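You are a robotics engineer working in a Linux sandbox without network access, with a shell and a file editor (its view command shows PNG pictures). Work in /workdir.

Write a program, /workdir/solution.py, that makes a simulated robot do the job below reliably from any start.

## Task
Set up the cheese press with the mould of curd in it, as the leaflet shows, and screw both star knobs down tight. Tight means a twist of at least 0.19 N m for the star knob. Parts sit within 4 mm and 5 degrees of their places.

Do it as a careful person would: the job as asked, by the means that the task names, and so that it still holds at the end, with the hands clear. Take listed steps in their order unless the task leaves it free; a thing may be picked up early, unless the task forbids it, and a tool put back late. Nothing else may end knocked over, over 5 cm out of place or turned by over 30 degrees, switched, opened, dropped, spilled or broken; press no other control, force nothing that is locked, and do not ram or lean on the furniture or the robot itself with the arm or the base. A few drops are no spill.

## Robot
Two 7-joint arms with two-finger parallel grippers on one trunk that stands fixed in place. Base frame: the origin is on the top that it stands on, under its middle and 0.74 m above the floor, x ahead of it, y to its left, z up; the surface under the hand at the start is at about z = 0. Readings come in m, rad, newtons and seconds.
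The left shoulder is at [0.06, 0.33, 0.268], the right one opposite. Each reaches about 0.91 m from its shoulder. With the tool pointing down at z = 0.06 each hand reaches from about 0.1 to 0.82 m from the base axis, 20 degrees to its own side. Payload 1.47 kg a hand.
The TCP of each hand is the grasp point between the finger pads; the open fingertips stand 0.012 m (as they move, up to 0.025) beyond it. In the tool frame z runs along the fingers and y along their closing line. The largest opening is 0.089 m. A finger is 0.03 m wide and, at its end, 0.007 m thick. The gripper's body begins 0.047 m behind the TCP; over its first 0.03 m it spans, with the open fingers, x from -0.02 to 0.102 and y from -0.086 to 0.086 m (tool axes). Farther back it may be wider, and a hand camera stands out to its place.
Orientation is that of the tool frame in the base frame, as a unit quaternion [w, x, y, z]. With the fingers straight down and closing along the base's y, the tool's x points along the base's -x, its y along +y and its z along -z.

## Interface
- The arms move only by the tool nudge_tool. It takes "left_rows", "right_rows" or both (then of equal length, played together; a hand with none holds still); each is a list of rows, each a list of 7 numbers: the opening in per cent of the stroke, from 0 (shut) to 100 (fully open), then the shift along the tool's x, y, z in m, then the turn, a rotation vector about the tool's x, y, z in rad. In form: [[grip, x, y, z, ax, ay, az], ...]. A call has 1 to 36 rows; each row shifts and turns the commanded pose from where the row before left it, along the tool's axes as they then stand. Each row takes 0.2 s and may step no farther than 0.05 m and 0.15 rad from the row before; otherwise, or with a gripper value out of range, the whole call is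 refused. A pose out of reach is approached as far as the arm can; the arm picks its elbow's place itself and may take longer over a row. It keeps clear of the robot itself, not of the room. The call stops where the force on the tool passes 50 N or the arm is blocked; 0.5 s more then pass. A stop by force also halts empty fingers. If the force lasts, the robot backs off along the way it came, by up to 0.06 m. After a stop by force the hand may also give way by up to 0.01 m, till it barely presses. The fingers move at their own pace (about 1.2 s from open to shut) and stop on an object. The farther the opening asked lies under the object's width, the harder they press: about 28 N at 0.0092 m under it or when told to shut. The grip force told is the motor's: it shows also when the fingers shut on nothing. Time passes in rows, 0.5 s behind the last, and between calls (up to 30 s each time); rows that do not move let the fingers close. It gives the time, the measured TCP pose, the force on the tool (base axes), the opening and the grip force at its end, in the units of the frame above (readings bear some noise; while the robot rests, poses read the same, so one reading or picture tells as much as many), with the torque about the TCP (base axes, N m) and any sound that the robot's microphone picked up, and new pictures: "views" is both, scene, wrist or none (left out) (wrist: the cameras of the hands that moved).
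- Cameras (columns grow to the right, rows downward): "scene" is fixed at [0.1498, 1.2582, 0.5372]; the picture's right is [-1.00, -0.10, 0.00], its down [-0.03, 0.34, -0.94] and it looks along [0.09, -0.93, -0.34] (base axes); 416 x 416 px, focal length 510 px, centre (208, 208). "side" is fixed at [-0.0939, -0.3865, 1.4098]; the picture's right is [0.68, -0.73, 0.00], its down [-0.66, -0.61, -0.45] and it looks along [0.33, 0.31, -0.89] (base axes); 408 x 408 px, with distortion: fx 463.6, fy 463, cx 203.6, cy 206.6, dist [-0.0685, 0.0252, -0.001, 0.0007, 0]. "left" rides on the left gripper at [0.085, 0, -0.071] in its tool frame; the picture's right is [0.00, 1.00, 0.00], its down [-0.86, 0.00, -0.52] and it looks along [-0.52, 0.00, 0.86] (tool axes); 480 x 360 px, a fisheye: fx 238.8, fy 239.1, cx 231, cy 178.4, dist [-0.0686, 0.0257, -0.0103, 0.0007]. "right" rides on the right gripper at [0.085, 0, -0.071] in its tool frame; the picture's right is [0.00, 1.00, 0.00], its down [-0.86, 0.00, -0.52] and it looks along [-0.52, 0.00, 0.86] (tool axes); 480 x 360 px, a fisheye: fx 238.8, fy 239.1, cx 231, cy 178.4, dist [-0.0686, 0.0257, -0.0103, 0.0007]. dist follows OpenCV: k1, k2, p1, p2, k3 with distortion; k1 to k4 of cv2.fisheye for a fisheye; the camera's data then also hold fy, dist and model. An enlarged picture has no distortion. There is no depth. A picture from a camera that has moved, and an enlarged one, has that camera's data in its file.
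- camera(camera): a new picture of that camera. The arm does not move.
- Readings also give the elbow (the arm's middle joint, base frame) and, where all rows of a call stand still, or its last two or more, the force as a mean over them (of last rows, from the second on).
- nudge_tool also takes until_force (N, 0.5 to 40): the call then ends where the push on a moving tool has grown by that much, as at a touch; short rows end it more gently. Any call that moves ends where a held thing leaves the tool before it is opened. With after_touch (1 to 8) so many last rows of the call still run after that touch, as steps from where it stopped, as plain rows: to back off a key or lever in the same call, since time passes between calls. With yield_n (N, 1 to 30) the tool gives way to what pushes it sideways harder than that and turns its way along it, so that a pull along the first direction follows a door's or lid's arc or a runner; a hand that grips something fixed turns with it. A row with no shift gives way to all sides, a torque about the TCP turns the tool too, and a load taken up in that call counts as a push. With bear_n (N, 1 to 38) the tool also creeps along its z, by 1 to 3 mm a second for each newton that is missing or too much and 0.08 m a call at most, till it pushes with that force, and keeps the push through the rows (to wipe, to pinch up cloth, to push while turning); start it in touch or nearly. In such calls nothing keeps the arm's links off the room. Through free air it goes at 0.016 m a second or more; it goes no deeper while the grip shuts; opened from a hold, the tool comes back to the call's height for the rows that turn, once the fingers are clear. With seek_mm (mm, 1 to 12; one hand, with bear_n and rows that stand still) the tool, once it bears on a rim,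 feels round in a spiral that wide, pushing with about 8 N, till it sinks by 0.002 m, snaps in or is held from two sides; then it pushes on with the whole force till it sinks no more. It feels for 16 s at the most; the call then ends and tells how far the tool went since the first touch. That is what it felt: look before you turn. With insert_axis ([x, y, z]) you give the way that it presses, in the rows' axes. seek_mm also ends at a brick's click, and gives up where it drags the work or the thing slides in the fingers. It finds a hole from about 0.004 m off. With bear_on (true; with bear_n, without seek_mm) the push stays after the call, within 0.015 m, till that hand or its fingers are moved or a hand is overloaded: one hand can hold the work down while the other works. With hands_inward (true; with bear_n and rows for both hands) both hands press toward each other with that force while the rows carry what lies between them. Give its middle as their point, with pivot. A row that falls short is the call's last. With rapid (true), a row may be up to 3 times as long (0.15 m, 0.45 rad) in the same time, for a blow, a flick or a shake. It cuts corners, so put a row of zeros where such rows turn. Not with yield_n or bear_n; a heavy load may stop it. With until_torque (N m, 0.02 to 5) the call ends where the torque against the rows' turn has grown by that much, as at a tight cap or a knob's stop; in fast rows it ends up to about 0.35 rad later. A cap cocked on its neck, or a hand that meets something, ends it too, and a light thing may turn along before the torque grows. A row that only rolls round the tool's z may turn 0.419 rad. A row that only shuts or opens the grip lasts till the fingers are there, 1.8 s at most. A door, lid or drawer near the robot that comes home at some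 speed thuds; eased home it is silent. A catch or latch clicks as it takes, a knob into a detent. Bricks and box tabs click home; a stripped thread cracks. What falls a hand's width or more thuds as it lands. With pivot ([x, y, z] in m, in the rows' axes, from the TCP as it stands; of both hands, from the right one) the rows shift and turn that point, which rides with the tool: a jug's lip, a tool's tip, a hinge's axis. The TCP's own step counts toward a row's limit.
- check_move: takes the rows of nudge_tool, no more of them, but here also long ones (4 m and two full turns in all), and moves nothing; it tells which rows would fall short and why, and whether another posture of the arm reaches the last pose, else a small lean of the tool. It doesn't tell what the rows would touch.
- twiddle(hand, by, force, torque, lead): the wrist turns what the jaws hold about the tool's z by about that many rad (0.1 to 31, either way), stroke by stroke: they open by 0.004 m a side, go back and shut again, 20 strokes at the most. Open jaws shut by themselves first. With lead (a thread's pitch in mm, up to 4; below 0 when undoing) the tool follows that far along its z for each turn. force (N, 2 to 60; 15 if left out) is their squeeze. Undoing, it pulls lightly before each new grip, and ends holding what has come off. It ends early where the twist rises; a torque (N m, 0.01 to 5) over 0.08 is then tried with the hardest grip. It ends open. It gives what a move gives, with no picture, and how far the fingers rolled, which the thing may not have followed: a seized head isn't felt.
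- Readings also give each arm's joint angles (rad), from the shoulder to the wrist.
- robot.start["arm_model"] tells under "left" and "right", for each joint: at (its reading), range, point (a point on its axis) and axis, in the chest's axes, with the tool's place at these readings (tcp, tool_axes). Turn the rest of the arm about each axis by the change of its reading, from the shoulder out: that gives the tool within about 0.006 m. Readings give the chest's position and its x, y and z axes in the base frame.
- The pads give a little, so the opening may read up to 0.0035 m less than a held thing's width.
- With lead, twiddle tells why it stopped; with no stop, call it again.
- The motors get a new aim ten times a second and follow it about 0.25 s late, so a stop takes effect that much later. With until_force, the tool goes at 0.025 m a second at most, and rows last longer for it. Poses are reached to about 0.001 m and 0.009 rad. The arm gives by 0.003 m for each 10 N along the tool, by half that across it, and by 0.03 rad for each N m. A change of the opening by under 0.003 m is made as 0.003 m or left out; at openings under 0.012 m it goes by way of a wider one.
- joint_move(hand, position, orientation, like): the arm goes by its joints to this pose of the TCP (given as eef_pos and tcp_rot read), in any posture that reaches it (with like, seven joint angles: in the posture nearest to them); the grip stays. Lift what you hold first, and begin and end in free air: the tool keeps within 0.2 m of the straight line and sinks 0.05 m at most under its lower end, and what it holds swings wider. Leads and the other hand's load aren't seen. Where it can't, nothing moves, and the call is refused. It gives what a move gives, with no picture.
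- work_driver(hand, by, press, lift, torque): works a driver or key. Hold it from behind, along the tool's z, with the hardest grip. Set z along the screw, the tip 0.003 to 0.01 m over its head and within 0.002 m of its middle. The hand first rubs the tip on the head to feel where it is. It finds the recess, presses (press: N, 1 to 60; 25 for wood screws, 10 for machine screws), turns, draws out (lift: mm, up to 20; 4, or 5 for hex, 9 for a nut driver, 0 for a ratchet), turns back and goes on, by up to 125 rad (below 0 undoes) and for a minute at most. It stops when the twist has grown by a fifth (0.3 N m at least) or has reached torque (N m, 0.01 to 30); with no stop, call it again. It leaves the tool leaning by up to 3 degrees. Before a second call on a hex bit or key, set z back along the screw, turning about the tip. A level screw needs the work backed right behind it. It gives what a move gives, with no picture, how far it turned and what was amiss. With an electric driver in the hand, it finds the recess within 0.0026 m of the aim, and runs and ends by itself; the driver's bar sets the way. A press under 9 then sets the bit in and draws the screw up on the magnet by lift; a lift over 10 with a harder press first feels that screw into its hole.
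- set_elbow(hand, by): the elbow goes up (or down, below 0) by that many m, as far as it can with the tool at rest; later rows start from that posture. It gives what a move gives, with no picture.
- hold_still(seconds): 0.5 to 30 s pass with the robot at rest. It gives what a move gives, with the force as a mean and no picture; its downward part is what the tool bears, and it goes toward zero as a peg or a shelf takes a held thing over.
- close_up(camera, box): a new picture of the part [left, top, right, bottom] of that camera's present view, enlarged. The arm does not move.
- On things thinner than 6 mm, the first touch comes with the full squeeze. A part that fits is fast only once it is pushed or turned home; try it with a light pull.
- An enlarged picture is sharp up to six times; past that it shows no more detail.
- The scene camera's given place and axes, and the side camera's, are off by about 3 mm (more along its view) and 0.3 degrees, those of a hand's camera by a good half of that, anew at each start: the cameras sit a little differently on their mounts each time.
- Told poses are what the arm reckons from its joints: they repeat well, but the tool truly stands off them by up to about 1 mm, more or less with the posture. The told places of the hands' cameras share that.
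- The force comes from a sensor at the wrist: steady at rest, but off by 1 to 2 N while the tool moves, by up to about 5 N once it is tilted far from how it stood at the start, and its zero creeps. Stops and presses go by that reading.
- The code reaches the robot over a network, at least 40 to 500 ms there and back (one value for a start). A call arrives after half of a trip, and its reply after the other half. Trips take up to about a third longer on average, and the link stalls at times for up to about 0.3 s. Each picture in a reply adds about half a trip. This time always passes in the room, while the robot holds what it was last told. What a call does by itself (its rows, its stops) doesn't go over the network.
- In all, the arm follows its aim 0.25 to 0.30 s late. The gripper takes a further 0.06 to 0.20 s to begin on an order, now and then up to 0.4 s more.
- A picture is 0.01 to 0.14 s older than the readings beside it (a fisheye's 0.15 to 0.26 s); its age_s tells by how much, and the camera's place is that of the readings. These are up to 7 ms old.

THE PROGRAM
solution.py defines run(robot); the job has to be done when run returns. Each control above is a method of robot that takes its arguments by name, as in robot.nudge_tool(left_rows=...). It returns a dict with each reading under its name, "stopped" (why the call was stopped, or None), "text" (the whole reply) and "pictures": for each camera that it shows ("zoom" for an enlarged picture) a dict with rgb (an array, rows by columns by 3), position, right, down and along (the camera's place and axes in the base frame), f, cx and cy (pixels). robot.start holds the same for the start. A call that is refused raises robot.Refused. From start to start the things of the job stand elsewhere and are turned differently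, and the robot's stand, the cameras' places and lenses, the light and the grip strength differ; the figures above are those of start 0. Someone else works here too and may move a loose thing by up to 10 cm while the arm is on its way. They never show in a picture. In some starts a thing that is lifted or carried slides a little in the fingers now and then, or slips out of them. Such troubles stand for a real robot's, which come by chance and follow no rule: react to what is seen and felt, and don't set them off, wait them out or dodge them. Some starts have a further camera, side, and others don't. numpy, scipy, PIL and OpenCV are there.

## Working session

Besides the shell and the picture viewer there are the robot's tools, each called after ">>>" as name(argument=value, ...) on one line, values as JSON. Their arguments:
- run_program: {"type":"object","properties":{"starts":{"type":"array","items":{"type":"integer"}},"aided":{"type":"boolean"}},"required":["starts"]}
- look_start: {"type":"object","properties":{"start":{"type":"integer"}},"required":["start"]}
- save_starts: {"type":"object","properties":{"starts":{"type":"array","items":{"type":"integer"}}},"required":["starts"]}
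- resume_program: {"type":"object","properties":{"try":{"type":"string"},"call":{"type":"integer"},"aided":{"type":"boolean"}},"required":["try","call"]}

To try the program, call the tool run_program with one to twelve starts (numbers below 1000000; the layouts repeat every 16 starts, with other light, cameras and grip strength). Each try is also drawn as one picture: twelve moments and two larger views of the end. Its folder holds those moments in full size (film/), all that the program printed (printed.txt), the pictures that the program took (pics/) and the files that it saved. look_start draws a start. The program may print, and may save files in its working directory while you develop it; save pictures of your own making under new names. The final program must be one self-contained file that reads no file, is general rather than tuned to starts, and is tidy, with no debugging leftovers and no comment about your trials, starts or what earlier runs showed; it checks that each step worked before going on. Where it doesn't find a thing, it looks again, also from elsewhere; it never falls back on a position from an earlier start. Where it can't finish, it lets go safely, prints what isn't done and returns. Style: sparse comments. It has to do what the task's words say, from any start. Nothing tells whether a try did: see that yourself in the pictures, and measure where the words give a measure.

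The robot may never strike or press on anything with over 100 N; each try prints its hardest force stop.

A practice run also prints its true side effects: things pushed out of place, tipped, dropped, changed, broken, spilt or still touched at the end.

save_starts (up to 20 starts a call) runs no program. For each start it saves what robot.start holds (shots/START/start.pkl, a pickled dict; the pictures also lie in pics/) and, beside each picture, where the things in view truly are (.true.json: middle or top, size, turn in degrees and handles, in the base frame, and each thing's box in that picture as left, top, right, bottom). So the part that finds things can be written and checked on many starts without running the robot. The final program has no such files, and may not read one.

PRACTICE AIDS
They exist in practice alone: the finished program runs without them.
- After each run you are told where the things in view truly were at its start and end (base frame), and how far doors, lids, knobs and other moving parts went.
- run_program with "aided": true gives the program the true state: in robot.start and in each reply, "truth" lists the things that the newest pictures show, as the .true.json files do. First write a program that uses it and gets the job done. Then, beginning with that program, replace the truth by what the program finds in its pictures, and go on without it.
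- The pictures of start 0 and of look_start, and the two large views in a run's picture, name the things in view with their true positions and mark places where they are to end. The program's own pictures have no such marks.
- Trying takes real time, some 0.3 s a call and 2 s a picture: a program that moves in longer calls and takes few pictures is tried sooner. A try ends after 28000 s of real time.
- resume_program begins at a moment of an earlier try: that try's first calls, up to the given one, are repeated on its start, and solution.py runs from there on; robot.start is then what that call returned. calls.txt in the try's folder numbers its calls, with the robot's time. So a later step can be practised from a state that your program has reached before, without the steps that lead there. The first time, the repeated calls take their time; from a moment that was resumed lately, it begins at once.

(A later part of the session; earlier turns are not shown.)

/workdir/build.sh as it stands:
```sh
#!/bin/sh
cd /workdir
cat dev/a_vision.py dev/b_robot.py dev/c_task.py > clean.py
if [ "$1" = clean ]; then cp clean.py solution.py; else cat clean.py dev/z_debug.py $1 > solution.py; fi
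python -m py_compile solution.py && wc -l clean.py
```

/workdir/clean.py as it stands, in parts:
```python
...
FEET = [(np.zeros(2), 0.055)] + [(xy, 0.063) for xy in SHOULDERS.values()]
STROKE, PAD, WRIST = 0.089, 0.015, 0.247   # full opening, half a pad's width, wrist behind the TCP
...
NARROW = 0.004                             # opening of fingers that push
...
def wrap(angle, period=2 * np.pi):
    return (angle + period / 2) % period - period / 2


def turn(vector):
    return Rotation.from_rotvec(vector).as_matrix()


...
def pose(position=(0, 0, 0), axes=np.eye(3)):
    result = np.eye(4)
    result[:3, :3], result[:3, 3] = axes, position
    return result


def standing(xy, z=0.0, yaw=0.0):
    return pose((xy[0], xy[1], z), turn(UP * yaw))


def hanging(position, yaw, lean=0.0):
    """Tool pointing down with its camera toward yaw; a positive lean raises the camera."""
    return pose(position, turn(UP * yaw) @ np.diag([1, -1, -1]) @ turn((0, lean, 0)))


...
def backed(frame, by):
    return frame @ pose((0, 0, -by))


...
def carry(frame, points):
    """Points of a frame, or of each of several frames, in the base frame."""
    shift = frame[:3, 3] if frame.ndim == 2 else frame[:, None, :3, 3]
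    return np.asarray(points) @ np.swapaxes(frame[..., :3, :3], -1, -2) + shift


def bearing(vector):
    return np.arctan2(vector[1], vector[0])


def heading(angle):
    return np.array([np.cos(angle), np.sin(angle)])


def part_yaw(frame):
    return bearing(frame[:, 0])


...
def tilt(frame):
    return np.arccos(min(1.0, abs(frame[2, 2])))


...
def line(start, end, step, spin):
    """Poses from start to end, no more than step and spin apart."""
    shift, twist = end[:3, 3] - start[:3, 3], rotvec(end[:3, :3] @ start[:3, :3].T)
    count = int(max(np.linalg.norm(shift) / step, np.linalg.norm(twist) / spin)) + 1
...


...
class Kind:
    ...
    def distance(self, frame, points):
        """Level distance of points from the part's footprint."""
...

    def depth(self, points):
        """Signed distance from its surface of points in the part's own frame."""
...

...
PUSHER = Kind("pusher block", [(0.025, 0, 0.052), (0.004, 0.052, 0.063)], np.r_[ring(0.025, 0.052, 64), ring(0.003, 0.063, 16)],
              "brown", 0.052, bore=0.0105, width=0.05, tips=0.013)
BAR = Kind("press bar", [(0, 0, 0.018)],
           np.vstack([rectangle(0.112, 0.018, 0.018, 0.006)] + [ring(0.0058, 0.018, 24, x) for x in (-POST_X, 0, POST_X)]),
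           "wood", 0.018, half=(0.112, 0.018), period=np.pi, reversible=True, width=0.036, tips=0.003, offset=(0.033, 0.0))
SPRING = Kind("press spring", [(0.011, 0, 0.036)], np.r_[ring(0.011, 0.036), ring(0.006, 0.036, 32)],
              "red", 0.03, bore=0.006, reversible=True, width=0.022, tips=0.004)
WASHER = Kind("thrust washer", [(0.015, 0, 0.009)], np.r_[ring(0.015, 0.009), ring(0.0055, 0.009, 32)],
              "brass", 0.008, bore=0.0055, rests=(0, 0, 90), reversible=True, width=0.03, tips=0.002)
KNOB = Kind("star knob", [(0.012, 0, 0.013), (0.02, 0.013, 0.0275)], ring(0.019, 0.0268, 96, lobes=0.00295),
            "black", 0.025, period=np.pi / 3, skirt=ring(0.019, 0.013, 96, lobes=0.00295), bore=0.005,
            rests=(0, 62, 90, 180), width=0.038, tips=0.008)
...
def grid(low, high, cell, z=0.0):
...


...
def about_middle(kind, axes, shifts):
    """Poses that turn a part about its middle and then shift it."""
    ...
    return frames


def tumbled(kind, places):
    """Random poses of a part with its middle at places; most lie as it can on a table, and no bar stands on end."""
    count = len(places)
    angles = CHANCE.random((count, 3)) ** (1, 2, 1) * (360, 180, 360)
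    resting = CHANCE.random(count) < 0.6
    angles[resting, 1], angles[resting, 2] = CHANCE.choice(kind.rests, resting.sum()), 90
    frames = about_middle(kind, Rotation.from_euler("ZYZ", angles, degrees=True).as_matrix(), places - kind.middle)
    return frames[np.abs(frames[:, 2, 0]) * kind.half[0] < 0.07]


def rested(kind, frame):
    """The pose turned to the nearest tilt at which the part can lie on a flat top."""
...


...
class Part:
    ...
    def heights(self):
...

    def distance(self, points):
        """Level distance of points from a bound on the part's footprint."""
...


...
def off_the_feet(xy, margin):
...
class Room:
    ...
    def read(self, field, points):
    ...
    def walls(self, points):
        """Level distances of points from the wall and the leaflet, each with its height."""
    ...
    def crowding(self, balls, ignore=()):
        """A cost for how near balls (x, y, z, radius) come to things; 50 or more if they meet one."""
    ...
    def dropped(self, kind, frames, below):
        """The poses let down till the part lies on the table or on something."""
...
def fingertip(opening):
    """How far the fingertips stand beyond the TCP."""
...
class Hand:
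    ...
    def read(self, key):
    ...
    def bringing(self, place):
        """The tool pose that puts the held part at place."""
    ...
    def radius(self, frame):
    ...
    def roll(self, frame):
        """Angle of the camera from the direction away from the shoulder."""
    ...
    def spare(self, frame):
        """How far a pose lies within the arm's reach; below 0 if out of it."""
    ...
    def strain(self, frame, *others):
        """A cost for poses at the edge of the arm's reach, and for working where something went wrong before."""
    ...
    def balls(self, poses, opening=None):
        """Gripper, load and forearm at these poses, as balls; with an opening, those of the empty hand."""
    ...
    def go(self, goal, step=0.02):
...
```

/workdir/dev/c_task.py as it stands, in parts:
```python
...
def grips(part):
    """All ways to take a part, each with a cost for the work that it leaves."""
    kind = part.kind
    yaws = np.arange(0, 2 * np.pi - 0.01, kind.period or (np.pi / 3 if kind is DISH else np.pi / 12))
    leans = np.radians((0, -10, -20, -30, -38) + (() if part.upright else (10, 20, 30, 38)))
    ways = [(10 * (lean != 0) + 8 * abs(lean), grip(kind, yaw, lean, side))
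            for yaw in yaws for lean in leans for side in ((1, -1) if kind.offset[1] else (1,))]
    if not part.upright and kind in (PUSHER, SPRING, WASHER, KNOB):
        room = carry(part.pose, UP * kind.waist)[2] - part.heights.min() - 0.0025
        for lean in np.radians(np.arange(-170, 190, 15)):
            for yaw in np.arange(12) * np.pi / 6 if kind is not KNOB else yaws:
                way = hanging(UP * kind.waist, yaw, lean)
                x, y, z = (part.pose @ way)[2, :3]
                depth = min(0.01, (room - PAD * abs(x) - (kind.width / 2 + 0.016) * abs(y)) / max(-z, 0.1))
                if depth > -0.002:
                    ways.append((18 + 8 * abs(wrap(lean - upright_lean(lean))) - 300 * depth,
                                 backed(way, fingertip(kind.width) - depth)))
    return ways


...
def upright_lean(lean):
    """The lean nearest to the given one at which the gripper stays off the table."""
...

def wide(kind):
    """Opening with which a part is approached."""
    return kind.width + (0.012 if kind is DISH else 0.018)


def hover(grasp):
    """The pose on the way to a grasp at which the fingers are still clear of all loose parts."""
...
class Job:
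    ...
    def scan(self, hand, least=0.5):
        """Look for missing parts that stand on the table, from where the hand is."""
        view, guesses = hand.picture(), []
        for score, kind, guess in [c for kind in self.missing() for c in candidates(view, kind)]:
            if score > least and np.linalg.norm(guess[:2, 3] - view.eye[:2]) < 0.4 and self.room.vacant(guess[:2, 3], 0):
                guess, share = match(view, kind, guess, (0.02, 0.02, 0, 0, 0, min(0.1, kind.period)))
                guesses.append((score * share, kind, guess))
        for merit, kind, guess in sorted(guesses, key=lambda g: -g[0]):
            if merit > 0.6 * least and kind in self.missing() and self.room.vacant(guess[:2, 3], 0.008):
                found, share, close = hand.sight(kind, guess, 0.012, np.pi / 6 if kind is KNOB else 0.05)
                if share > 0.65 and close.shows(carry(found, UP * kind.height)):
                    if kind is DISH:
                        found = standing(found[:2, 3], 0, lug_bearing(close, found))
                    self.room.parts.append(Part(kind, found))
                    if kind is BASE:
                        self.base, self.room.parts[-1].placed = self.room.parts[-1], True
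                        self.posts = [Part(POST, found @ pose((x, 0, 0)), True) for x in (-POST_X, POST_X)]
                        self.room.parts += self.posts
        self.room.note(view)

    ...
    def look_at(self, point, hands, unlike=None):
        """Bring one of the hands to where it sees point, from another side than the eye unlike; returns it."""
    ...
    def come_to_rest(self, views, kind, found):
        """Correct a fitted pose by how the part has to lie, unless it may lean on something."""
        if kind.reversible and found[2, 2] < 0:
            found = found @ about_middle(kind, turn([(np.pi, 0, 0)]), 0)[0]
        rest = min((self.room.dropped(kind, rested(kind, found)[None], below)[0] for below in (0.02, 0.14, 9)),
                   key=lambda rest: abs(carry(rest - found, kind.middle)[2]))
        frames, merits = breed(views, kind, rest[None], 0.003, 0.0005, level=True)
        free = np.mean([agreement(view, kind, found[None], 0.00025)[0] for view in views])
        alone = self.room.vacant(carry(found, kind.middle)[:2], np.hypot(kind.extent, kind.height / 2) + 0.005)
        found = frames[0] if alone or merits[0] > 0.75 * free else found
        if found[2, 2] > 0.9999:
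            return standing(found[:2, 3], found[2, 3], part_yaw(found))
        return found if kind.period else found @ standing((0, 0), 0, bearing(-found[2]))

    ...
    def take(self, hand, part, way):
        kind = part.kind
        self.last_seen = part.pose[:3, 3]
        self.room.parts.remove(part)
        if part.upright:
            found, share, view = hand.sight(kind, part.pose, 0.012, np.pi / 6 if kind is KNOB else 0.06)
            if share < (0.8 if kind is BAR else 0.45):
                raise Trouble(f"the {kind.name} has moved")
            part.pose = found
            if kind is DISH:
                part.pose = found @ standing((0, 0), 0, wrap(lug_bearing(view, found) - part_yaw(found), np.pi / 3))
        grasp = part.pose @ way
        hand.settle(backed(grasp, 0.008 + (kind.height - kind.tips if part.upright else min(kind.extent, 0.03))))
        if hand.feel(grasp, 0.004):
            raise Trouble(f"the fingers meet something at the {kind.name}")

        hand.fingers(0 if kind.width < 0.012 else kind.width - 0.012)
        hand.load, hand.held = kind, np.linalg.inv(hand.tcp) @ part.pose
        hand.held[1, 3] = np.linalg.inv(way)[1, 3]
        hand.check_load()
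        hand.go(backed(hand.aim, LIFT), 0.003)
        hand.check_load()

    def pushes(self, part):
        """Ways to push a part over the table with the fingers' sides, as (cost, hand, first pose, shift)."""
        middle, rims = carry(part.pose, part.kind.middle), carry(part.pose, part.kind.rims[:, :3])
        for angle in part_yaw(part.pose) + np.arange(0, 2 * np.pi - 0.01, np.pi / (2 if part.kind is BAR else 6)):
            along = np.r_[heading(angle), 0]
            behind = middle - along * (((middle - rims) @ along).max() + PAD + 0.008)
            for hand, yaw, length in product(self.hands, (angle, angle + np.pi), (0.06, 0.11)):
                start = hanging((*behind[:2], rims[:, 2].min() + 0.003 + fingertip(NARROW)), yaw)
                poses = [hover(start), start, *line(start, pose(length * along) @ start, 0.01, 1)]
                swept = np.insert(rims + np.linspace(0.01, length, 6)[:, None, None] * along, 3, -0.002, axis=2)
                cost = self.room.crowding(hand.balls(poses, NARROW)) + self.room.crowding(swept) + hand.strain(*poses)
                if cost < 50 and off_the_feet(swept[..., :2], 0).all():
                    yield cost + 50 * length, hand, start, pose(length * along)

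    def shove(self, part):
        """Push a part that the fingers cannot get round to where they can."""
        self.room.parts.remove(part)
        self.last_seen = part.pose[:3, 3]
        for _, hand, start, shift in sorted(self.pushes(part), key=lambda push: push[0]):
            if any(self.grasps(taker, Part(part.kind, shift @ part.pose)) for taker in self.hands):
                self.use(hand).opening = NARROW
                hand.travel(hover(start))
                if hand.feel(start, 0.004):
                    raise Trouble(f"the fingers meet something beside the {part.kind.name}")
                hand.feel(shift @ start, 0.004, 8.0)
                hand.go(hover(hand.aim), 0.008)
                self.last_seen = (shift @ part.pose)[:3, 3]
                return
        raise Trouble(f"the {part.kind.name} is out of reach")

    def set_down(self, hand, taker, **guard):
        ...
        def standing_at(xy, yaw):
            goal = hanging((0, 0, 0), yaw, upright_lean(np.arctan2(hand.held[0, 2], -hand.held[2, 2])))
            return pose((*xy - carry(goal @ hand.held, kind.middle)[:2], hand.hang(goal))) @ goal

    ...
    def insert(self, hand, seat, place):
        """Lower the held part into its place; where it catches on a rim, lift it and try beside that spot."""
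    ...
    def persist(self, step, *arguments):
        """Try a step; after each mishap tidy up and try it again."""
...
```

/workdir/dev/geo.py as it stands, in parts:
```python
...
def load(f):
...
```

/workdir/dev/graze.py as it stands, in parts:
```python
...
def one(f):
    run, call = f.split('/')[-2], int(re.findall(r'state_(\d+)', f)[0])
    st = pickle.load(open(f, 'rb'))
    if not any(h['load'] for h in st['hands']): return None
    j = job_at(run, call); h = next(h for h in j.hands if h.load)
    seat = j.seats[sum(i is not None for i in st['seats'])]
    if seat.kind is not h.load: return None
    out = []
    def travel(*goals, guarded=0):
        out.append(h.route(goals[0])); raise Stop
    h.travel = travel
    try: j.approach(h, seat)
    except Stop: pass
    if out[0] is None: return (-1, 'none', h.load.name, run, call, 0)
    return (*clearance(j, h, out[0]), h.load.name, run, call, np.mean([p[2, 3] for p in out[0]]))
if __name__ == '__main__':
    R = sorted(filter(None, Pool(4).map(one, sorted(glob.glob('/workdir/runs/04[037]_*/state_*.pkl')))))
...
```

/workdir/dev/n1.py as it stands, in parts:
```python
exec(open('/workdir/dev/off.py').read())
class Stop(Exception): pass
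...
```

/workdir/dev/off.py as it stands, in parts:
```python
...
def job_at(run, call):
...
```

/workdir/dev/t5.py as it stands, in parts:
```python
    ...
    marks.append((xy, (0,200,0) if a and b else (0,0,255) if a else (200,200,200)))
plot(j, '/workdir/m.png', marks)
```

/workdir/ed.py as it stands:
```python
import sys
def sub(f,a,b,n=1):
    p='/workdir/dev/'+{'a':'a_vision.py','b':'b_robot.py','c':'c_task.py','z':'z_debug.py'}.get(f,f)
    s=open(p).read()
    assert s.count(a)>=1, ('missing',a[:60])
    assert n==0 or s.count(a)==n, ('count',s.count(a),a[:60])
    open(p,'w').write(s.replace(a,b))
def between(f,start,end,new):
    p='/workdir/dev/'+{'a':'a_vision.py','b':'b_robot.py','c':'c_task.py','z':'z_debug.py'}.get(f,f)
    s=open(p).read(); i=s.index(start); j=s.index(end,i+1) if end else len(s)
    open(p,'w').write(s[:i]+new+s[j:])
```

```bash
cd /workdir && cat > dev/kin.py <<'E'
import os; os.environ['OMP_NUM_THREADS'] = os.environ['OPENBLAS_NUM_THREADS'] = '1'
exec(open('/workdir/dev/off.py').read())
import io, contextlib, time, traceback, collections
from multiprocessing import Pool
cv2.setNumThreads(0)
STATES = [f for f in sorted(glob.glob('/workdir/runs/04[03]_*/state_*.pkl') + glob.glob('/workdir/runs/053_*/state_*.pkl')) if '155' not in f.split('/')[-2] and '148' not in f.split('/')[-2]]
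def rest(j, kind, f):
    if kind.reversible and f[2, 2] < 0: f = f @ about_middle(kind, turn([(np.pi, 0, 0)]), 0)[0]
    f = j.room.dropped(kind, rested(kind, f)[None], 0.0)[0]
    if f[2, 2] > 0.9999: return standing(f[:2, 3], f[2, 3], part_yaw(f))
    return f if kind.period else f @ standing((0, 0), 0, bearing(-f[2]))
def case(seed, verbose=False):
    rng = np.random.default_rng(seed)
    while True:
        f = STATES[rng.integers(len(STATES))]; st = pickle.load(open(f, 'rb'))
        n = sum(i is not None for i in st['seats'])
        if not any(h['load'] for h in st['hands']) and n < 11 and len(st['parts']) == 14: break
    run, call = f.split('/')[-2], int(re.findall(r'state_(\d+)', f)[0])
    j = job_at(run, call); P = j.room.parts
    for s, i in zip(j.seats, st['seats']): s.part = None if i is None else P[i]; s.done = i is not None
    seat = j.seats[n]; kind = seat.kind
    loose = [p for p in P if p.kind is kind and not p.placed]
    part = loose[rng.integers(len(loose))]; P.remove(part)
    for p in loose:
        if p is not part: p.placed = True
    tilts = {SPRING: (90, 90, 0), WASHER: (0, 0, 0, 90), KNOB: (0, 0, 62, 180), PUSHER: (0, 90)}.get(kind, (0,))
    while True:
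        t = rng.random(); xy = (1 - t) * part.pose[:2, 3] + t * j.base.pose[:2, 3] + rng.normal(0, 0.1 if kind is SPRING else 0.05, 2)
        fr = rest(j, kind, standing(xy, 0, rng.uniform(0, 6.28)) @ pose(axes=turn((0, np.radians(rng.choice(tilts)), 0))) @ standing((0, 0), 0, np.pi / 2))
        rims = carry(fr, kind.rims[:, :3])
        if off_the_feet(rims[:, :2], 0).all() and all(p.distance(rims).min() > 0 and p.distance(fr[:3, 3]) > 0 for p in P) and min(l.min() for l, _ in j.room.walls(rims)) > 0.0: break
    T = {'truth': fr}; ev = []
    def wire(h):
        h.readings[f'{h.name}_joint angles'] = [0] * 7
        def set_tcp(p):
            h.aim = p; h.readings[f'{h.name}_eef_pos'] = p[:3, 3]; h.readings[f'{h.name}_tcp_rot'] = np.roll(Rotation.from_matrix(p[:3, :3]).as_quat(), 1)
        set_tcp(h.aim)
        def play(poses, **o):
            for a, b in zip([h.aim, *poses], poses):
                assert np.linalg.norm((a - b)[:3, 3]) <= 0.05, 'long row'
            if poses: set_tcp(poses[-1])
        h.play, h.lift_elbow, h.holds = play, lambda: None, lambda kind=None: True
        h.reaches = lambda poses: min(map(h.spare, poses)) > -0.02
        h.unwind = lambda g: set_tcp(g) or True
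        h.sight = lambda k, g, *a: (g, 1.0, None)
        lg, tk = h.let_go, None
        def let_go():
            T['truth'] = rest(j, h.load, h.tcp @ h.held); lg()
        h.let_go = let_go
        def put_down():
            ev.append('put'); let_go(); h.go(backed(h.aim, 0.06), 0.008)
        h.put_down = put_down
    for h in j.hands: wire(h)
    def hunt(s):
        if j.look_at(T['truth'][:3, 3], j.hands) is None: ev.append('nolook')
        P[:] = P; j.room.parts.append(Part(kind, T['truth'])); ev.append('hunt%d' % round(np.degrees(np.arccos(np.clip(T['truth'][2, 2], -1, 1)))))
    j.hunt, j.inspect, j.relocate, j.centre = hunt, lambda h: True, lambda: None, lambda p: None
    j.calibrate = lambda h: setattr(h, 'base', j.base.pose)
    sh = j.shove
    def shove(p):
        T['truth'] = p.pose; sh(p); ev.append('shove'); T['truth'] = pose((*(j.last_seen - p.pose[:3, 3])[:2], 0)) @ p.pose
    j.shove = shove
    tk = j.take
    def take(h, p, w):
        T['truth'] = p.pose; tk(h, p, w); ev.append('take' + h.name[0])
    j.take = take
    j.insert = j.start_thread = lambda h, s, place: h.go(h.bringing(place)) or place
    j.screw = lambda h, s: setattr(s, 'done', True)
    globals()['lug_bearing'] = lambda v, f: part_yaw(f)
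    out = io.StringIO()
    try:
        with contextlib.redirect_stdout(out): j.persist(j.complete, seat)
        ok = True
    except Trouble: ok = False
    except Exception: ok = False; out.write(traceback.format_exc())
    ms = collections.Counter(l[8:] for l in out.getvalue().split('\n') if l)
    if verbose: return j, fr, ev, ms
    return seed, ok, run, call, kind.name, fr[:2, 3].round(3).tolist(), ' '.join(ev[:10]), dict(ms)
if __name__ == '__main__':
    a, b = map(int, sys.argv[1:3]); n = 0
    for r in Pool(2).imap_unordered(case, range(a, b)):
        n += 1
        if not r[1] or r[-1]: print(*r, flush=True)
    print('done', n)
E
time timeout 500 python dev/kin.py 0 60
```

```text
2 False 053_start150 395 press spring [0.226, -0.288] hunt90 hunt90 hunt90 hunt90 hunt90 hunt90 hunt90 hunt90 {'the press spring is out of reach': 8}
37 True 043_start141 272 thrust washer [0.265, -0.325] hunt90 taker hunt90 taker hunt90 taker hunt90 taker hunt90 taker {'the thrust washer cannot be taken upright': 2}
done 60
real	0m26.866s
user	0m51.423s
sys	0m0.739s
```

```bash
cd /workdir && time timeout 570 python dev/kin.py 60 1100 > /tmp/kin1.txt; cut -c1-230 /tmp/kin1.txt
```

```text
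62 False 053_start149 372 thrust washer [0.299, -0.108] hunt90 hunt90 hunt90 hunt90 hunt90 hunt90 hunt90 hunt90 {'the thrust washer is out of reach': 8}
152 True 043_start159 205 press spring [0.399, 0.44] hunt90 takel hunt90 takel hunt90 takel hunt90 takel hunt90 takel {'the press spring cannot be taken upright': 4}
203 True 040_start143 367 thrust washer [0.259, 0.1] hunt90 takel hunt90 takel hunt90 takel hunt90 takel hunt90 takel {'the thrust washer cannot be taken upright': 1}
217 False 053_start145 260 press spring [0.285, 0.041] hunt90 hunt90 hunt90 hunt90 hunt90 hunt90 hunt90 hunt90 {'the press spring is out of reach': 8}
244 False 053_start156 250 press spring [0.238, 0.377] hunt90 hunt90 hunt90 hunt90 hunt90 hunt90 hunt90 hunt90 {'the press spring is out of reach': 8}
246 False 053_start144 256 press spring [0.272, 0.073] hunt90 hunt90 hunt90 hunt90 hunt90 hunt90 hunt90 hunt90 {'the press spring is out of reach': 8}
364 False 040_start121 420 thrust washer [0.304, -0.053] hunt0 hunt0 hunt0 hunt0 hunt0 hunt0 hunt0 hunt0 {'the thrust washer is out of reach': 8}
389 False 040_start125 295 thrust washer [0.329, -0.198] hunt90 hunt90 hunt90 hunt90 hunt90 hunt90 hunt90 hunt90 {'the thrust washer is out of reach': 8}
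404 True 053_start153 247 press spring [0.339, 0.264] hunt90 takel hunt90 takel hunt90 takel hunt90 takel hunt90 takel {'the press spring cannot be taken upright': 5}
459 False 053_start151 283 thrust washer [0.32, -0.195] hunt0 hunt0 hunt0 hunt0 hunt0 hunt0 hunt0 hunt0 {'the thrust washer is out of reach': 8}
599 True 040_start121 253 press spring [0.593, -0.035] hunt90 taker hunt90 taker hunt90 taker hunt90 taker hunt90 taker {'the press spring cannot be taken upright': 1}
607 False 053_start156 308 thrust washer [0.21, 0.178] hunt0 hunt0 hunt0 hunt0 hunt0 hunt0 hunt0 hunt0 {'the thrust washer is out of reach': 8}
624 False 043_start139 324 thrust washer [0.27, -0.076] hunt90 hunt90 hunt90 hunt90 hunt90 hunt90 hunt90 hunt90 {'the thrust washer is out of reach': 8}
635 False 040_start143 280 press spring [0.37, 0.296] hunt90 hunt90 hunt90 hunt90 hunt90 hunt90 hunt90 hunt90 {'the press spring is out of reach': 8}
679 False 040_start124 210 press spring [0.21, 0.339] hunt90 hunt90 hunt90 hunt90 hunt90 hunt90 hunt90 hunt90 {'the press spring is out of reach': 8}
707 False 040_start143 329 thrust washer [0.382, 0.033] hunt90 hunt90 hunt90 hunt90 hunt90 hunt90 hunt90 hunt90 {'the thrust washer is out of reach': 8}
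737 False 043_start133 395 thrust washer [0.356, -0.098] hunt0 hunt0 hunt0 hunt0 hunt0 hunt0 hunt0 hunt0 {'the thrust washer is out of reach': 8}
772 False 040_start129 322 press spring [0.474, 0.161] hunt90 hunt90 hunt90 hunt90 hunt90 hunt90 hunt90 hunt90 {'the press spring is out of reach': 8}
783 False 043_start138 406 star knob [0.02, -0.255] nolook hunt180 nolook hunt180 nolook hunt180 nolook hunt180 nolook hunt180 {'the star knob is out of reach': 8}
790 False 053_start149 207 press bar [0.239, 0.07] hunt0 hunt0 hunt0 hunt0 hunt0 hunt0 hunt0 hunt0 {'the press bar is out of reach': 8}
796 False 040_start126 215 press spring [0.259, 0.134] hunt90 hunt90 hunt90 hunt90 hunt90 hunt90 hunt90 hunt90 {'the press spring is out of reach': 8}
827 True 040_start122 200 pusher block [0.308, -0.253] hunt90 taker hunt90 taker hunt90 taker hunt90 taker hunt90 taker {'the pusher block cannot be taken upright': 1}
835 False 040_start124 336 star knob [0.452, 0.059] hunt0 hunt0 hunt0 hunt0 hunt0 hunt0 hunt0 hunt0 {'the star knob is out of reach': 8}
841 False 040_start126 238 press spring [0.312, 0.243] hunt90 hunt90 hunt90 hunt90 hunt90 hunt90 hunt90 hunt90 {'the press spring is out of reach': 8}
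854 False 040_start121 444 thrust washer [0.296, -0.034] hunt90 hunt90 hunt90 hunt90 hunt90 hunt90 hunt90 hunt90 {'the thrust washer is out of reach': 8}
857 True 040_start131 172 pusher block [0.187, -0.294] hunt90 taker hunt90 taker hunt90 taker hunt90 taker hunt90 taker {'the pusher block cannot be taken upright': 1}
887 False 053_start150 480 thrust washer [0.208, -0.231] hunt90 hunt90 hunt90 hunt90 hunt90 hunt90 hunt90 hunt90 {'the thrust washer is out of reach': 8}
909 False 040_start121 253 press spring [0.283, 0.039] hunt90 hunt90 hunt90 hunt90 hunt90 hunt90 hunt90 hunt90 {'the press spring is out of reach': 8}
907 True 040_start121 294 press spring [0.417, 0.271] hunt90 takel hunt90 takel hunt90 takel hunt90 takel hunt90 takel {'the press spring cannot be taken upright': 1}
926 False 053_start144 256 press spring [0.392, 0.158] hunt90 hunt90 hunt90 hunt90 hunt90 hunt90 hunt90 hunt90 {'the press spring is out of reach': 8}
935 False 053_start154 257 press spring [0.413, 0.055] hunt90 hunt90 hunt90 hunt90 hunt90 hunt90 hunt90 hunt90 {'the press spring is out of reach': 8}
1022 False 053_start151 304 thrust washer [0.245, -0.129] hunt90 hunt90 hunt90 hunt90 hunt90 hunt90 hunt90 hunt90 {'the thrust washer is out of reach': 8}
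1046 False 040_start122 332 thrust washer [0.333, -0.223] hunt0 hunt0 hunt0 hunt0 hunt0 hunt0 hunt0 hunt0 {'the thrust washer is out of reach': 8}
1035 True 040_start126 238 press spring [0.366, 0.378] hunt90 takel hunt90 takel hunt90 takel hunt90 takel hunt90 takel {'the press spring cannot be taken upright': 4}
1056 False 040_start120 411 thrust washer [0.295, -0.07] hunt0 hunt0 hunt0 hunt0 hunt0 hunt0 hunt0 hunt0 {'the thrust washer is out of reach': 8}
1078 False 053_start152 199 press bar [0.27, -0.12] hunt0 hunt0 hunt0 hunt0 hunt0 hunt0 hunt0 hunt0 {'the press bar is out of reach': 8}
done 1040
real	7m25.580s
user	14m39.045s
sys	0m2.070s
```

```bash
cd /workdir && cat > dev/kin2.py <<'E'
exec(open('/workdir/dev/kin.py').read().split("if __name__")[0])
seeds = [int(l.split()[0]) for l in open(sys.argv[1]) if ' False ' in l] if not sys.argv[1].isdigit() else list(map(int, sys.argv[1:]))
ATTEMPTS = 1
tiles = []
for s in seeds:
    j, fr, ev, ms = case(s, True)
    kind = next(x.kind for x in j.seats if not x.done)
    rims = carry(fr, kind.rims[:, :3])
    near = sorted((round(1000 * float(p.distance(rims).min())), p.kind.name) for p in j.room.parts if p.pose is not fr)[:3]
    part = Part(kind, fr); j.room.parts = [p for p in j.room.parts if p.pose is not fr]
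    pu = list(j.pushes(part))
    print(s, kind.name, ev[:3], near, 'leaflet', round(1000 * float(j.room.read(j.room.to_leaflet, rims).min())), 'r', [round(h.radius(fr), 2) for h in j.hands], 'pushes', len(pu))
    c = fr[:2, 3]; pts = grid(c - 0.2, c + 0.2, 0.002)[:200, :200]; r = j.room
    img = np.full(pts.shape, 235, np.uint8)
    img[r.read(r.to_wall, pts) < 0] = (120,120,120); img[r.read(r.to_leaflet, pts) < 0] = (200,200,120)
    for p in sorted(r.parts, key=lambda p: p.heights.max()): img[p.distance(pts) < 0] = np.array((60, 110, 180)) * (1.2 - 4 * p.heights.max())
    for f, sz in FEET: img[np.linalg.norm(pts[...,:2]-f,axis=2) < sz] = 0
    for q in rims: img[np.linalg.norm(pts[..., :2] - q[:2], axis=2) < 0.002] = (0, 0, 255)
    img = np.ascontiguousarray(img.transpose(1,0,2)[::-1,::-1]); cv2.putText(img, f"{s} {ev[0]}", (2, 12), 0, 0.4, (0, 90, 0), 1); img[:, -1] = img[-1] = 0
    tiles.append(img)
tiles += [0 * tiles[0]] * (-len(tiles) % 7)
cv2.imwrite('/workdir/m.png', np.vstack([np.hstack(tiles[i:i + 7]) for i in range(0, len(tiles), 7)]))
E
python dev/kin2.py /tmp/kin1.txt
```

```text
62 thrust washer ['hunt90'] [(7, 'press base'), (59, 'press bar'), (68, 'thrust washer')] leaflet 311 r [np.float64(0.5), np.float64(0.33)] pushes 0
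217 press spring ['hunt90'] [(6, 'press base'), (30, 'whey dish'), (40, 'curd mould')] leaflet 285 r [np.float64(0.37), np.float64(0.43)] pushes 4
244 press spring ['hunt90'] [(5, 'star knob'), (79, 'press spring'), (120, 'press base')] leaflet 326 r [np.float64(0.18), np.float64(0.73)] pushes 0
246 press spring ['hunt90'] [(4, 'press base'), (49, 'whey dish'), (60, 'curd mould')] leaflet 276 r [np.float64(0.33), np.float64(0.46)] pushes 0
364 thrust washer ['hunt0'] [(2, 'press base'), (22, 'whey dish'), (35, 'curd mould')] leaflet 305 r [np.float64(0.45), np.float64(0.37)] pushes 0
389 thrust washer ['hunt90'] [(6, 'press base'), (21, 'press bar'), (38, 'press spring')] leaflet 307 r [np.float64(0.59), np.float64(0.3)] pushes 0
459 thrust washer ['hunt0'] [(0, 'press base'), (8, 'press bar'), (24, 'press spring')] leaflet 276 r [np.float64(0.59), np.float64(0.29)] pushes 0
607 thrust washer ['hunt0'] [(4, 'press base'), (17, 'press bar'), (36, 'press spring')] leaflet 368 r [np.float64(0.21), np.float64(0.53)] pushes 0
624 thrust washer ['hunt90'] [(2, 'press base'), (64, 'press bar'), (77, 'press spring')] leaflet 295 r [np.float64(0.46), np.float64(0.33)] pushes 0
635 press spring ['hunt90'] [(11, 'press base'), (46, 'press bar'), (71, 'post')] leaflet 294 r [np.float64(0.31), np.float64(0.7)] pushes 0
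679 press spring ['hunt90'] [(10, 'star knob'), (95, 'press spring'), (96, 'press base')] leaflet 323 r [np.float64(0.15), np.float64(0.69)] pushes 0
707 thrust washer ['hunt90'] [(6, 'press base'), (43, 'whey dish'), (55, 'curd mould')] leaflet 220 r [np.float64(0.44), np.float64(0.48)] pushes 0
737 thrust washer ['hunt0'] [(4, 'press base'), (13, 'press bar'), (28, 'press spring')] leaflet 256 r [np.float64(0.52), np.float64(0.38)] pushes 0
772 press spring ['hunt90'] [(2, 'press base'), (59, 'press bar'), (81, 'whey dish')] leaflet 66 r [np.float64(0.45), np.float64(0.64)] pushes 0
783 star knob ['nolook', 'hunt180'] [(243, 'press base'), (295, 'whey dish'), (308, 'curd mould')] leaflet 535 r [np.float64(0.59), np.float64(0.09)] pushes 0
790 press bar ['hunt0'] [(8, 'press base'), (27, 'press spring'), (32, 'whey dish')] leaflet 296 r [np.float64(0.32), np.float64(0.44)] pushes 6
796 press spring ['hunt90'] [(2, 'press base'), (29, 'whey dish'), (41, 'curd mould')] leaflet 265 r [np.float64(0.28), np.float64(0.5)] pushes 0
835 star knob ['hunt0'] [(2, 'press base'), (54, 'whey dish'), (66, 'curd mould')] leaflet 202 r [np.float64(0.48), np.float64(0.55)] pushes 0
841 press spring ['hunt90'] [(12, 'press base'), (36, 'press bar'), (60, 'post')] leaflet 217 r [np.float64(0.27), np.float64(0.63)] pushes 0
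854 thrust washer ['hunt90'] [(13, 'press base'), (34, 'whey dish'), (46, 'curd mould')] leaflet 314 r [np.float64(0.43), np.float64(0.38)] pushes 0
887 thrust washer ['hunt90'] [(53, 'press base'), (62, 'thrust washer'), (70, 'press bar')] leaflet 329 r [np.float64(0.58), np.float64(0.18)] pushes 0
909 press spring ['hunt90'] [(1, 'press base'), (44, 'press bar'), (62, 'whey dish')] leaflet 280 r [np.float64(0.37), np.float64(0.43)] pushes 0
926 press spring ['hunt90'] [(8, 'press base'), (16, 'press bar'), (36, 'post')] leaflet 141 r [np.float64(0.37), np.float64(0.59)] pushes 0
935 press spring ['hunt90'] [(8, 'press base'), (39, 'press bar'), (62, 'post')] leaflet 110 r [np.float64(0.45), np.float64(0.52)] pushes 0
1022 thrust washer ['hunt90'] [(5, 'press base'), (61, 'whey dish'), (69, 'press bar')] leaflet 302 r [np.float64(0.49), np.float64(0.27)] pushes 0
1046 thrust washer ['hunt0'] [(1, 'press base'), (11, 'press bar'), (26, 'thrust washer')] leaflet 288 r [np.float64(0.62), np.float64(0.29)] pushes 0
1056 thrust washer ['hunt0'] [(3, 'press base'), (33, 'press bar'), (50, 'press spring')] leaflet 310 r [np.float64(0.46), np.float64(0.35)] pushes 0
1078 press bar ['hunt0'] [(5, 'press base'), (24, 'star knob'), (30, 'whey dish')] leaflet 344 r [np.float64(0.5), np.float64(0.3)] pushes 4
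```

View /workdir/m.png

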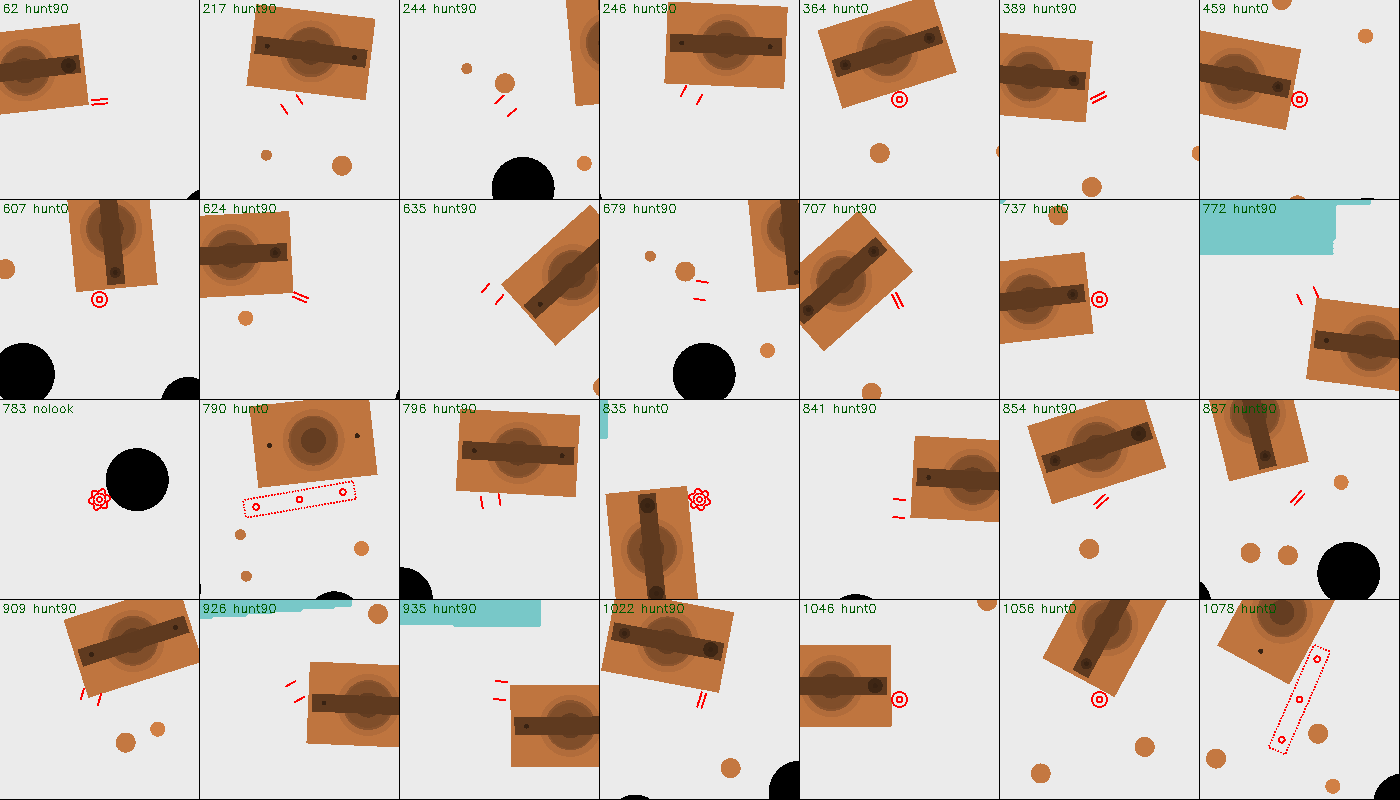

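```bash
cd /workdir && python - <<'E'
from ed import *
between('c','''        middle, rims = carry(part.pose, part.kind.middle), carry(part.pose, part.kind.rims[:, :3])''','''    def shove(self''','''        middle, rims = carry(part.pose, part.kind.middle), carry(part.pose, part.kind.rims[:, :3])
        angles = part_yaw(part.pose) + np.arange(4) * np.pi / 2
        if part.kind is not BAR:
            angles = part_yaw(self.base.pose) + np.arange(16) * np.pi / 8
        for angle, length in product(angles, (0.06, 0.11, 0.17)):
            along = np.r_[heading(angle), 0]
            swept = np.insert(rims + np.linspace(0.01, length, 9)[:, None, None] * along, 3, -0.002, axis=2)
            work = self.room.crowding(swept)
            if work >= 50 or not off_the_feet(swept[..., :2], 0).all():
                continue
            behind = middle - along * (((middle - rims) @ along).max() + PAD + 0.008)
            for hand, yaw, lean in product(self.hands, (angle, angle + np.pi), (0, 0.25, -0.25, 0.5, -0.5)):
                tips = hanging((*behind[:2], rims[:, 2].min() + 0.003 + 0.008 * abs(lean)), yaw)
                start = backed(tips @ pose(axes=turn((lean, 0, 0))), fingertip(NARROW))
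                poses = [hover(start), start, *line(start, pose(length * along) @ start, 0.01, 1)]
                cost = hand.strain(*poses[:2], poses[-1])
                if cost < 50 and (crowding := self.room.crowding(hand.balls(poses, NARROW))) < 50:
                    yield work + cost + crowding + 50 * length + 10 * abs(lean), hand, start, pose(length * along)

''')
sub('c','''                    ways.append((18 + 8 * abs(wrap(lean - upright_lean(lean))) - 300 * depth,
                                 backed(way, fingertip(kind.width) - depth)))''','''                    ends = [lean, lean + np.pi][:1 + kind.reversible]
                    ways.append((18 + 8 * min(map(leftover, ends)) - 300 * depth, backed(way, fingertip(kind.width) - depth)))''')
sub('c','''def wide(kind):''','''def leftover(lean):
    """The tilt that is left when a part held at this lean is stood as upright as can be."""
    return abs(wrap(lean - upright_lean(lean)))


def lean_of(held):
    return np.arctan2(held[0, 2], -held[2, 2])


def wide(kind):''')
sub('c','''upright_lean(np.arctan2(hand.held[0, 2], -hand.held[2, 2]))''','''upright_lean(lean_of(hand.held))''')
sub('c','''        hand.held[1, 3] = np.linalg.inv(way)[1, 3]
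''','''        hand.held[1, 3] = np.linalg.inv(way)[1, 3]
        if kind.reversible:
            hand.held = min((hand.held, upended(kind, hand.held)), key=lambda held: leftover(lean_of(held)))
''')
sub('c','''            found = found @ about_middle(kind, turn([(np.pi, 0, 0)]), 0)[0]''','''            found = upended(kind, found)''')
sub('a','''def tumbled(kind, places):''','''def upended(kind, frame):
    return frame @ about_middle(kind, turn([(np.pi, 0, 0)]), 0)[0]


def tumbled(kind, places):''')
E
./build.sh; python --version
cat > dev/kin3.py <<'E'
exec(open('/workdir/dev/kin.py').read().split("if __name__")[0])
seeds = [int(l.split()[0]) for f in sys.argv[1:] for l in open(f) if l[0].isdigit()]
for r in Pool(2).imap(case, seeds): print(*r, flush=True)
E
time timeout 570 python dev/kin3.py /tmp/kin1.txt > /tmp/kin2.txt; cut -c1-200 /tmp/kin2.txt
```

```text
1777 clean.py
Python 3.13.15
62 True 053_start149 372 thrust washer [0.299, -0.108] hunt90 shove hunt90 taker takel {}
152 True 043_start159 205 press spring [0.399, 0.44] hunt90 takel takel {}
203 True 040_start143 367 thrust washer [0.259, 0.1] hunt90 takel takel {}
217 True 053_start145 260 press spring [0.285, 0.041] hunt90 shove hunt90 taker taker {}
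244 True 053_start156 250 press spring [0.238, 0.377] hunt90 shove hunt90 takel takel {}
246 True 053_start144 256 press spring [0.272, 0.073] hunt90 shove hunt90 takel takel {}
364 True 040_start121 420 thrust washer [0.304, -0.053] hunt0 shove hunt0 taker {}
389 True 040_start125 295 thrust washer [0.329, -0.198] hunt90 shove hunt90 takel taker {}
404 True 053_start153 247 press spring [0.339, 0.264] hunt90 takel takel {}
459 True 053_start151 283 thrust washer [0.32, -0.195] hunt0 shove hunt0 taker {}
599 True 040_start121 253 press spring [0.593, -0.035] hunt90 taker taker {}
607 False 053_start156 308 thrust washer [0.21, 0.178] hunt0 hunt0 hunt0 hunt0 hunt0 hunt0 hunt0 hunt0 {'the thrust washer is out of reach': 8}
624 True 043_start139 324 thrust washer [0.27, -0.076] hunt90 shove hunt90 taker taker {}
635 True 040_start143 280 press spring [0.37, 0.296] hunt90 shove hunt90 takel takel {}
679 True 040_start124 210 press spring [0.21, 0.339] hunt90 shove hunt90 takel takel {}
707 True 040_start143 329 thrust washer [0.382, 0.033] hunt90 shove hunt90 taker takel {}
737 True 043_start133 395 thrust washer [0.356, -0.098] hunt0 shove hunt0 taker {}
772 True 040_start129 322 press spring [0.474, 0.161] hunt90 shove hunt90 takel takel {}
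783 True 043_start138 406 star knob [0.02, -0.255] nolook hunt180 shove hunt180 taker hunt90 taker hunt0 taker {}
790 False 053_start149 207 press bar [0.239, 0.07] hunt0 hunt0 hunt0 hunt0 hunt0 hunt0 hunt0 hunt0 {'the press bar is out of reach': 8}
796 False 040_start126 215 press spring [0.259, 0.134] hunt90 hunt90 hunt90 hunt90 hunt90 hunt90 hunt90 hunt90 {'the press spring is out of reach': 8}
827 True 040_start122 200 pusher block [0.308, -0.253] hunt90 taker hunt90 taker hunt90 taker hunt90 taker hunt90 taker {'the pusher block cannot be taken upright': 1}
835 True 040_start124 336 star knob [0.452, 0.059] hunt0 shove hunt0 takel {}
841 True 040_start126 238 press spring [0.312, 0.243] hunt90 shove hunt90 takel takel {}
854 True 040_start121 444 thrust washer [0.296, -0.034] hunt90 shove hunt90 takel takel {}
857 True 040_start131 172 pusher block [0.187, -0.294] hunt90 taker hunt90 taker hunt90 taker hunt90 taker hunt90 taker {'the pusher block cannot be taken upright': 1}
887 False 053_start150 480 thrust washer [0.208, -0.231] hunt90 hunt90 hunt90 hunt90 hunt90 hunt90 hunt90 hunt90 {'the thrust washer is out of reach': 8}
909 False 040_start121 253 press spring [0.283, 0.039] hunt90 hunt90 hunt90 hunt90 hunt90 hunt90 hunt90 hunt90 {'the press spring is out of reach': 8}
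907 True 040_start121 294 press spring [0.417, 0.271] hunt90 takel takel {}
926 True 053_start144 256 press spring [0.392, 0.158] hunt90 shove hunt90 takel takel {}
935 True 053_start154 257 press spring [0.413, 0.055] hunt90 hunt90 shove hunt90 taker taker {'the left hand finds no clear way': 1}
1022 True 053_start151 304 thrust washer [0.245, -0.129] hunt90 shove hunt90 taker taker {}
1046 True 040_start122 332 thrust washer [0.333, -0.223] hunt0 shove hunt0 taker {}
1035 True 040_start126 238 press spring [0.366, 0.378] hunt90 takel takel {}
1056 True 040_start120 411 thrust washer [0.295, -0.07] hunt0 shove hunt0 taker {}
1078 True 053_start152 199 press bar [0.27, -0.12] hunt0 shove hunt0 taker {}
real	0m40.403s
user	1m19.018s
sys	0m0.354s
```

```bash
cd /workdir && python dev/kin2.py /tmp/kin2.txt; cat > dev/n2.py <<'E'
exec(open('/workdir/dev/kin.py').read().split("if __name__")[0])
ATTEMPTS = 1
for s in (607, 790, 796, 887, 909):
    j, fr, ev, ms = case(s, True)
    kind = next(x.kind for x in j.seats if not x.done)
    part = Part(kind, fr); j.room.parts = [p for p in j.room.parts if p.pose is not fr]
    pu = sorted(j.pushes(part), key=lambda p: p[0])
    print(s, kind.name, len(pu), [(round(p[0]), p[1].name[0], p[3][:2, 3].round(2).tolist(), round(tilt(p[2]), 2)) for p in pu[:6]])
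    rims = carry(fr, kind.rims[:, :3])
    ok = []
    for k in range(16):
        along = np.r_[heading(part_yaw(j.base.pose) + k * np.pi / 8), 0]
        ok.append(round(j.room.crowding(np.insert(rims + np.linspace(0.01, 0.06, 9)[:, None, None] * along, 3, -0.002, axis=2))))
    print('   swept', ok)
E
python dev/n2.py
```

```text
607 thrust washer ['hunt0'] [(4, 'press base'), (17, 'press bar'), (36, 'press spring')] leaflet 368 r [np.float64(0.21), np.float64(0.53)] pushes 0
790 press bar ['hunt0'] [(8, 'press base'), (27, 'press spring'), (32, 'whey dish')] leaflet 296 r [np.float64(0.32), np.float64(0.44)] pushes 27
796 press spring ['hunt90'] [(2, 'press base'), (29, 'whey dish'), (41, 'curd mould')] leaflet 265 r [np.float64(0.28), np.float64(0.5)] pushes 0
887 thrust washer ['hunt90'] [(53, 'press base'), (62, 'thrust washer'), (70, 'press bar')] leaflet 329 r [np.float64(0.58), np.float64(0.18)] pushes 0
909 press spring ['hunt90'] [(1, 'press base'), (44, 'press bar'), (62, 'whey dish')] leaflet 280 r [np.float64(0.37), np.float64(0.43)] pushes 0
607 thrust washer 0 []
   swept [59, 58, 58, 58, 3, 2, 1, 1, 1, 1, 1, 2, 3, 59, 114, 114]
790 press bar 27 [(9, 'r', [-0.01, 0.06], np.float64(0.25)), (9, 'r', [-0.01, 0.06], np.float64(0.25)), (9, 'l', [-0.01, 0.06], np.float64(0.25)), (11, 'r', [-0.01, 0.06], np.float64(0.5)), (11, 'r', [-0.01, 0.06], np.float64(0.5)), (11, 'r', [-0.02, 0.11], np.float64(0.25))]
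   swept [2, 5, 59, 58, 4, 1, 1, 1, 2, 61, 63, 64, 64, 64, 64, 63]
796 press spring 0 []
   swept [3, 2, 2, 1, 1, 1, 2, 2, 3, 64, 66, 66, 66, 64, 63, 63]
887 thrust washer 0 []
   swept [57, 55, 1, 0, 0, 0, 0, 0, 0, 0, 0, 0, 3, 1, 0, 55]
909 press spring 0 []
   swept [4, 3, 2, 2, 3, 56, 58, 60, 62, 63, 64, 65, 63, 63, 59, 57]
```

```bash
cd /workdir && cat > dev/n2.py <<'E'
exec(open('/workdir/dev/kin.py').read().split("if __name__")[0])
ATTEMPTS = 1
for s in (796, 909):
    j, fr, ev, ms = case(s, True)
    kind = next(x.kind for x in j.seats if not x.done)
    part = Part(kind, fr); j.room.parts = [p for p in j.room.parts if p.pose is not fr]
    middle, rims = carry(fr, kind.middle), carry(fr, kind.rims[:, :3])
    print(s, middle)
    for k in ((0, 8) if s == 796 else (0, 4)):
      angle = part_yaw(j.base.pose) + k * np.pi / 8
      along = np.r_[heading(angle), 0]
      behind = middle - along * (((middle - rims) @ along).max() + PAD + 0.008)
      for hand, yaw, lean in product(j.hands, (angle, angle + np.pi), (0.25, -0.25, 0.5, -0.5)):
        tips = hanging((*behind[:2], rims[:, 2].min() + 0.003 + 0.008 * abs(lean)), yaw)
        start = backed(tips @ pose(axes=turn((lean, 0, 0))), fingertip(NARROW))
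        poses = [hover(start), start, *line(start, pose(0.06 * along) @ start, 0.01, 1)]
        b = hand.balls(poses, NARROW).reshape(-1, 4)
        g = sorted((round(1000 * (p.kind.depth(carry(np.linalg.inv(p.pose), b[:, :3])) - b[:, 3]).min()), p.kind.name, int((p.kind.depth(carry(np.linalg.inv(p.pose), b[:, :3])) - b[:, 3]).argmin() % (len(b) // len(poses)))) for p in j.room.parts)[:2]
        if g[0][0] > -12: print('  ', k, hand.name, round(np.degrees(hand.roll(start))), lean, 'spare', [round(hand.spare(p), 3) for p in (poses[0], poses[1], poses[-1])], g, 'table', round(1000 * (b[:, 2] - b[:, 3]).min(), 1))
E
python dev/n2.py | sed 's/np.float64//g'
```

```text
796 [0.256 0.151 0.011]
   0 left 137 -0.25 spare [(0.072), (0.063), (-0.007)] [(5, 'press base', 4), (17, 'whey dish', 5)] table 3.4
   0 left 137 -0.5 spare [(0.017), (0.026), (-0.051)] [(9, 'press base', 1), (29, 'whey dish', 5)] table 3.5
   0 left -43 0.25 spare [(0.072), (0.063), (-0.007)] [(5, 'press base', 12), (17, 'whey dish', 14)] table 3.4
   0 left -43 0.5 spare [(0.017), (0.026), (-0.051)] [(9, 'press base', 11), (29, 'whey dish', 14)] table 3.5
   0 right 20 -0.25 spare [(0.02), (0.032), (-0.016)] [(5, 'press base', 4), (17, 'whey dish', 5)] table 3.4
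   0 right 19 -0.5 spare [(-0.007), (0.004), (-0.052)] [(9, 'press base', 1), (29, 'whey dish', 5)] table 3.5
   0 right -160 0.25 spare [(-0.137), (-0.092), (-0.131)] [(5, 'press base', 12), (17, 'whey dish', 14)] table 3.4
   0 right -161 0.5 spare [(-0.193), (-0.103), (-0.141)] [(9, 'press base', 11), (29, 'whey dish', 14)] table 3.5
   8 left -58 0.25 spare [(-0.023), (-0.034), (0.031)] [(5, 'press base', 12), (22, 'whey dish', 14)] table 3.4
   8 left -57 0.5 spare [(-0.097), (-0.079), (-0.008)] [(9, 'press base', 11), (33, 'whey dish', 14)] table 3.5
   8 left 122 -0.25 spare [(-0.023), (-0.034), (0.031)] [(5, 'press base', 4), (22, 'whey dish', 5)] table 3.4
   8 left 123 -0.5 spare [(-0.097), (-0.079), (-0.008)] [(9, 'press base', 0), (33, 'whey dish', 5)] table 3.5
   8 right -163 0.25 spare [(-0.184), (-0.145), (-0.11)] [(5, 'press base', 12), (22, 'whey dish', 14)] table 3.4
   8 right -164 0.5 spare [(-0.232), (-0.155), (-0.121)] [(9, 'press base', 11), (33, 'whey dish', 14)] table 3.5
   8 right 17 -0.25 spare [(-0.05), (-0.034), (0.011)] [(5, 'press base', 4), (22, 'whey dish', 5)] table 3.4
   8 right 16 -0.5 spare [(-0.091), (-0.074), (-0.021)] [(9, 'press base', 0), (33, 'whey dish', 5)] table 3.5
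909 [0.289 0.056 0.011]
   0 left 162 -0.5 spare [(-0.233), (-0.124), (-0.069)] [(-9, 'press base', 0), (28, 'star knob', 15)] table 3.5
   0 left -18 0.5 spare [(0.081), (0.107), (0.155)] [(-9, 'press base', 11), (28, 'star knob', 6)] table 3.5
   0 right 52 -0.5 spare [(0.144), (0.154), (0.094)] [(-9, 'press base', 0), (28, 'star knob', 15)] table 3.5
   0 right -128 0.5 spare [(0.144), (0.154), (0.094)] [(-9, 'press base', 11), (28, 'star knob', 6)] table 3.5
```

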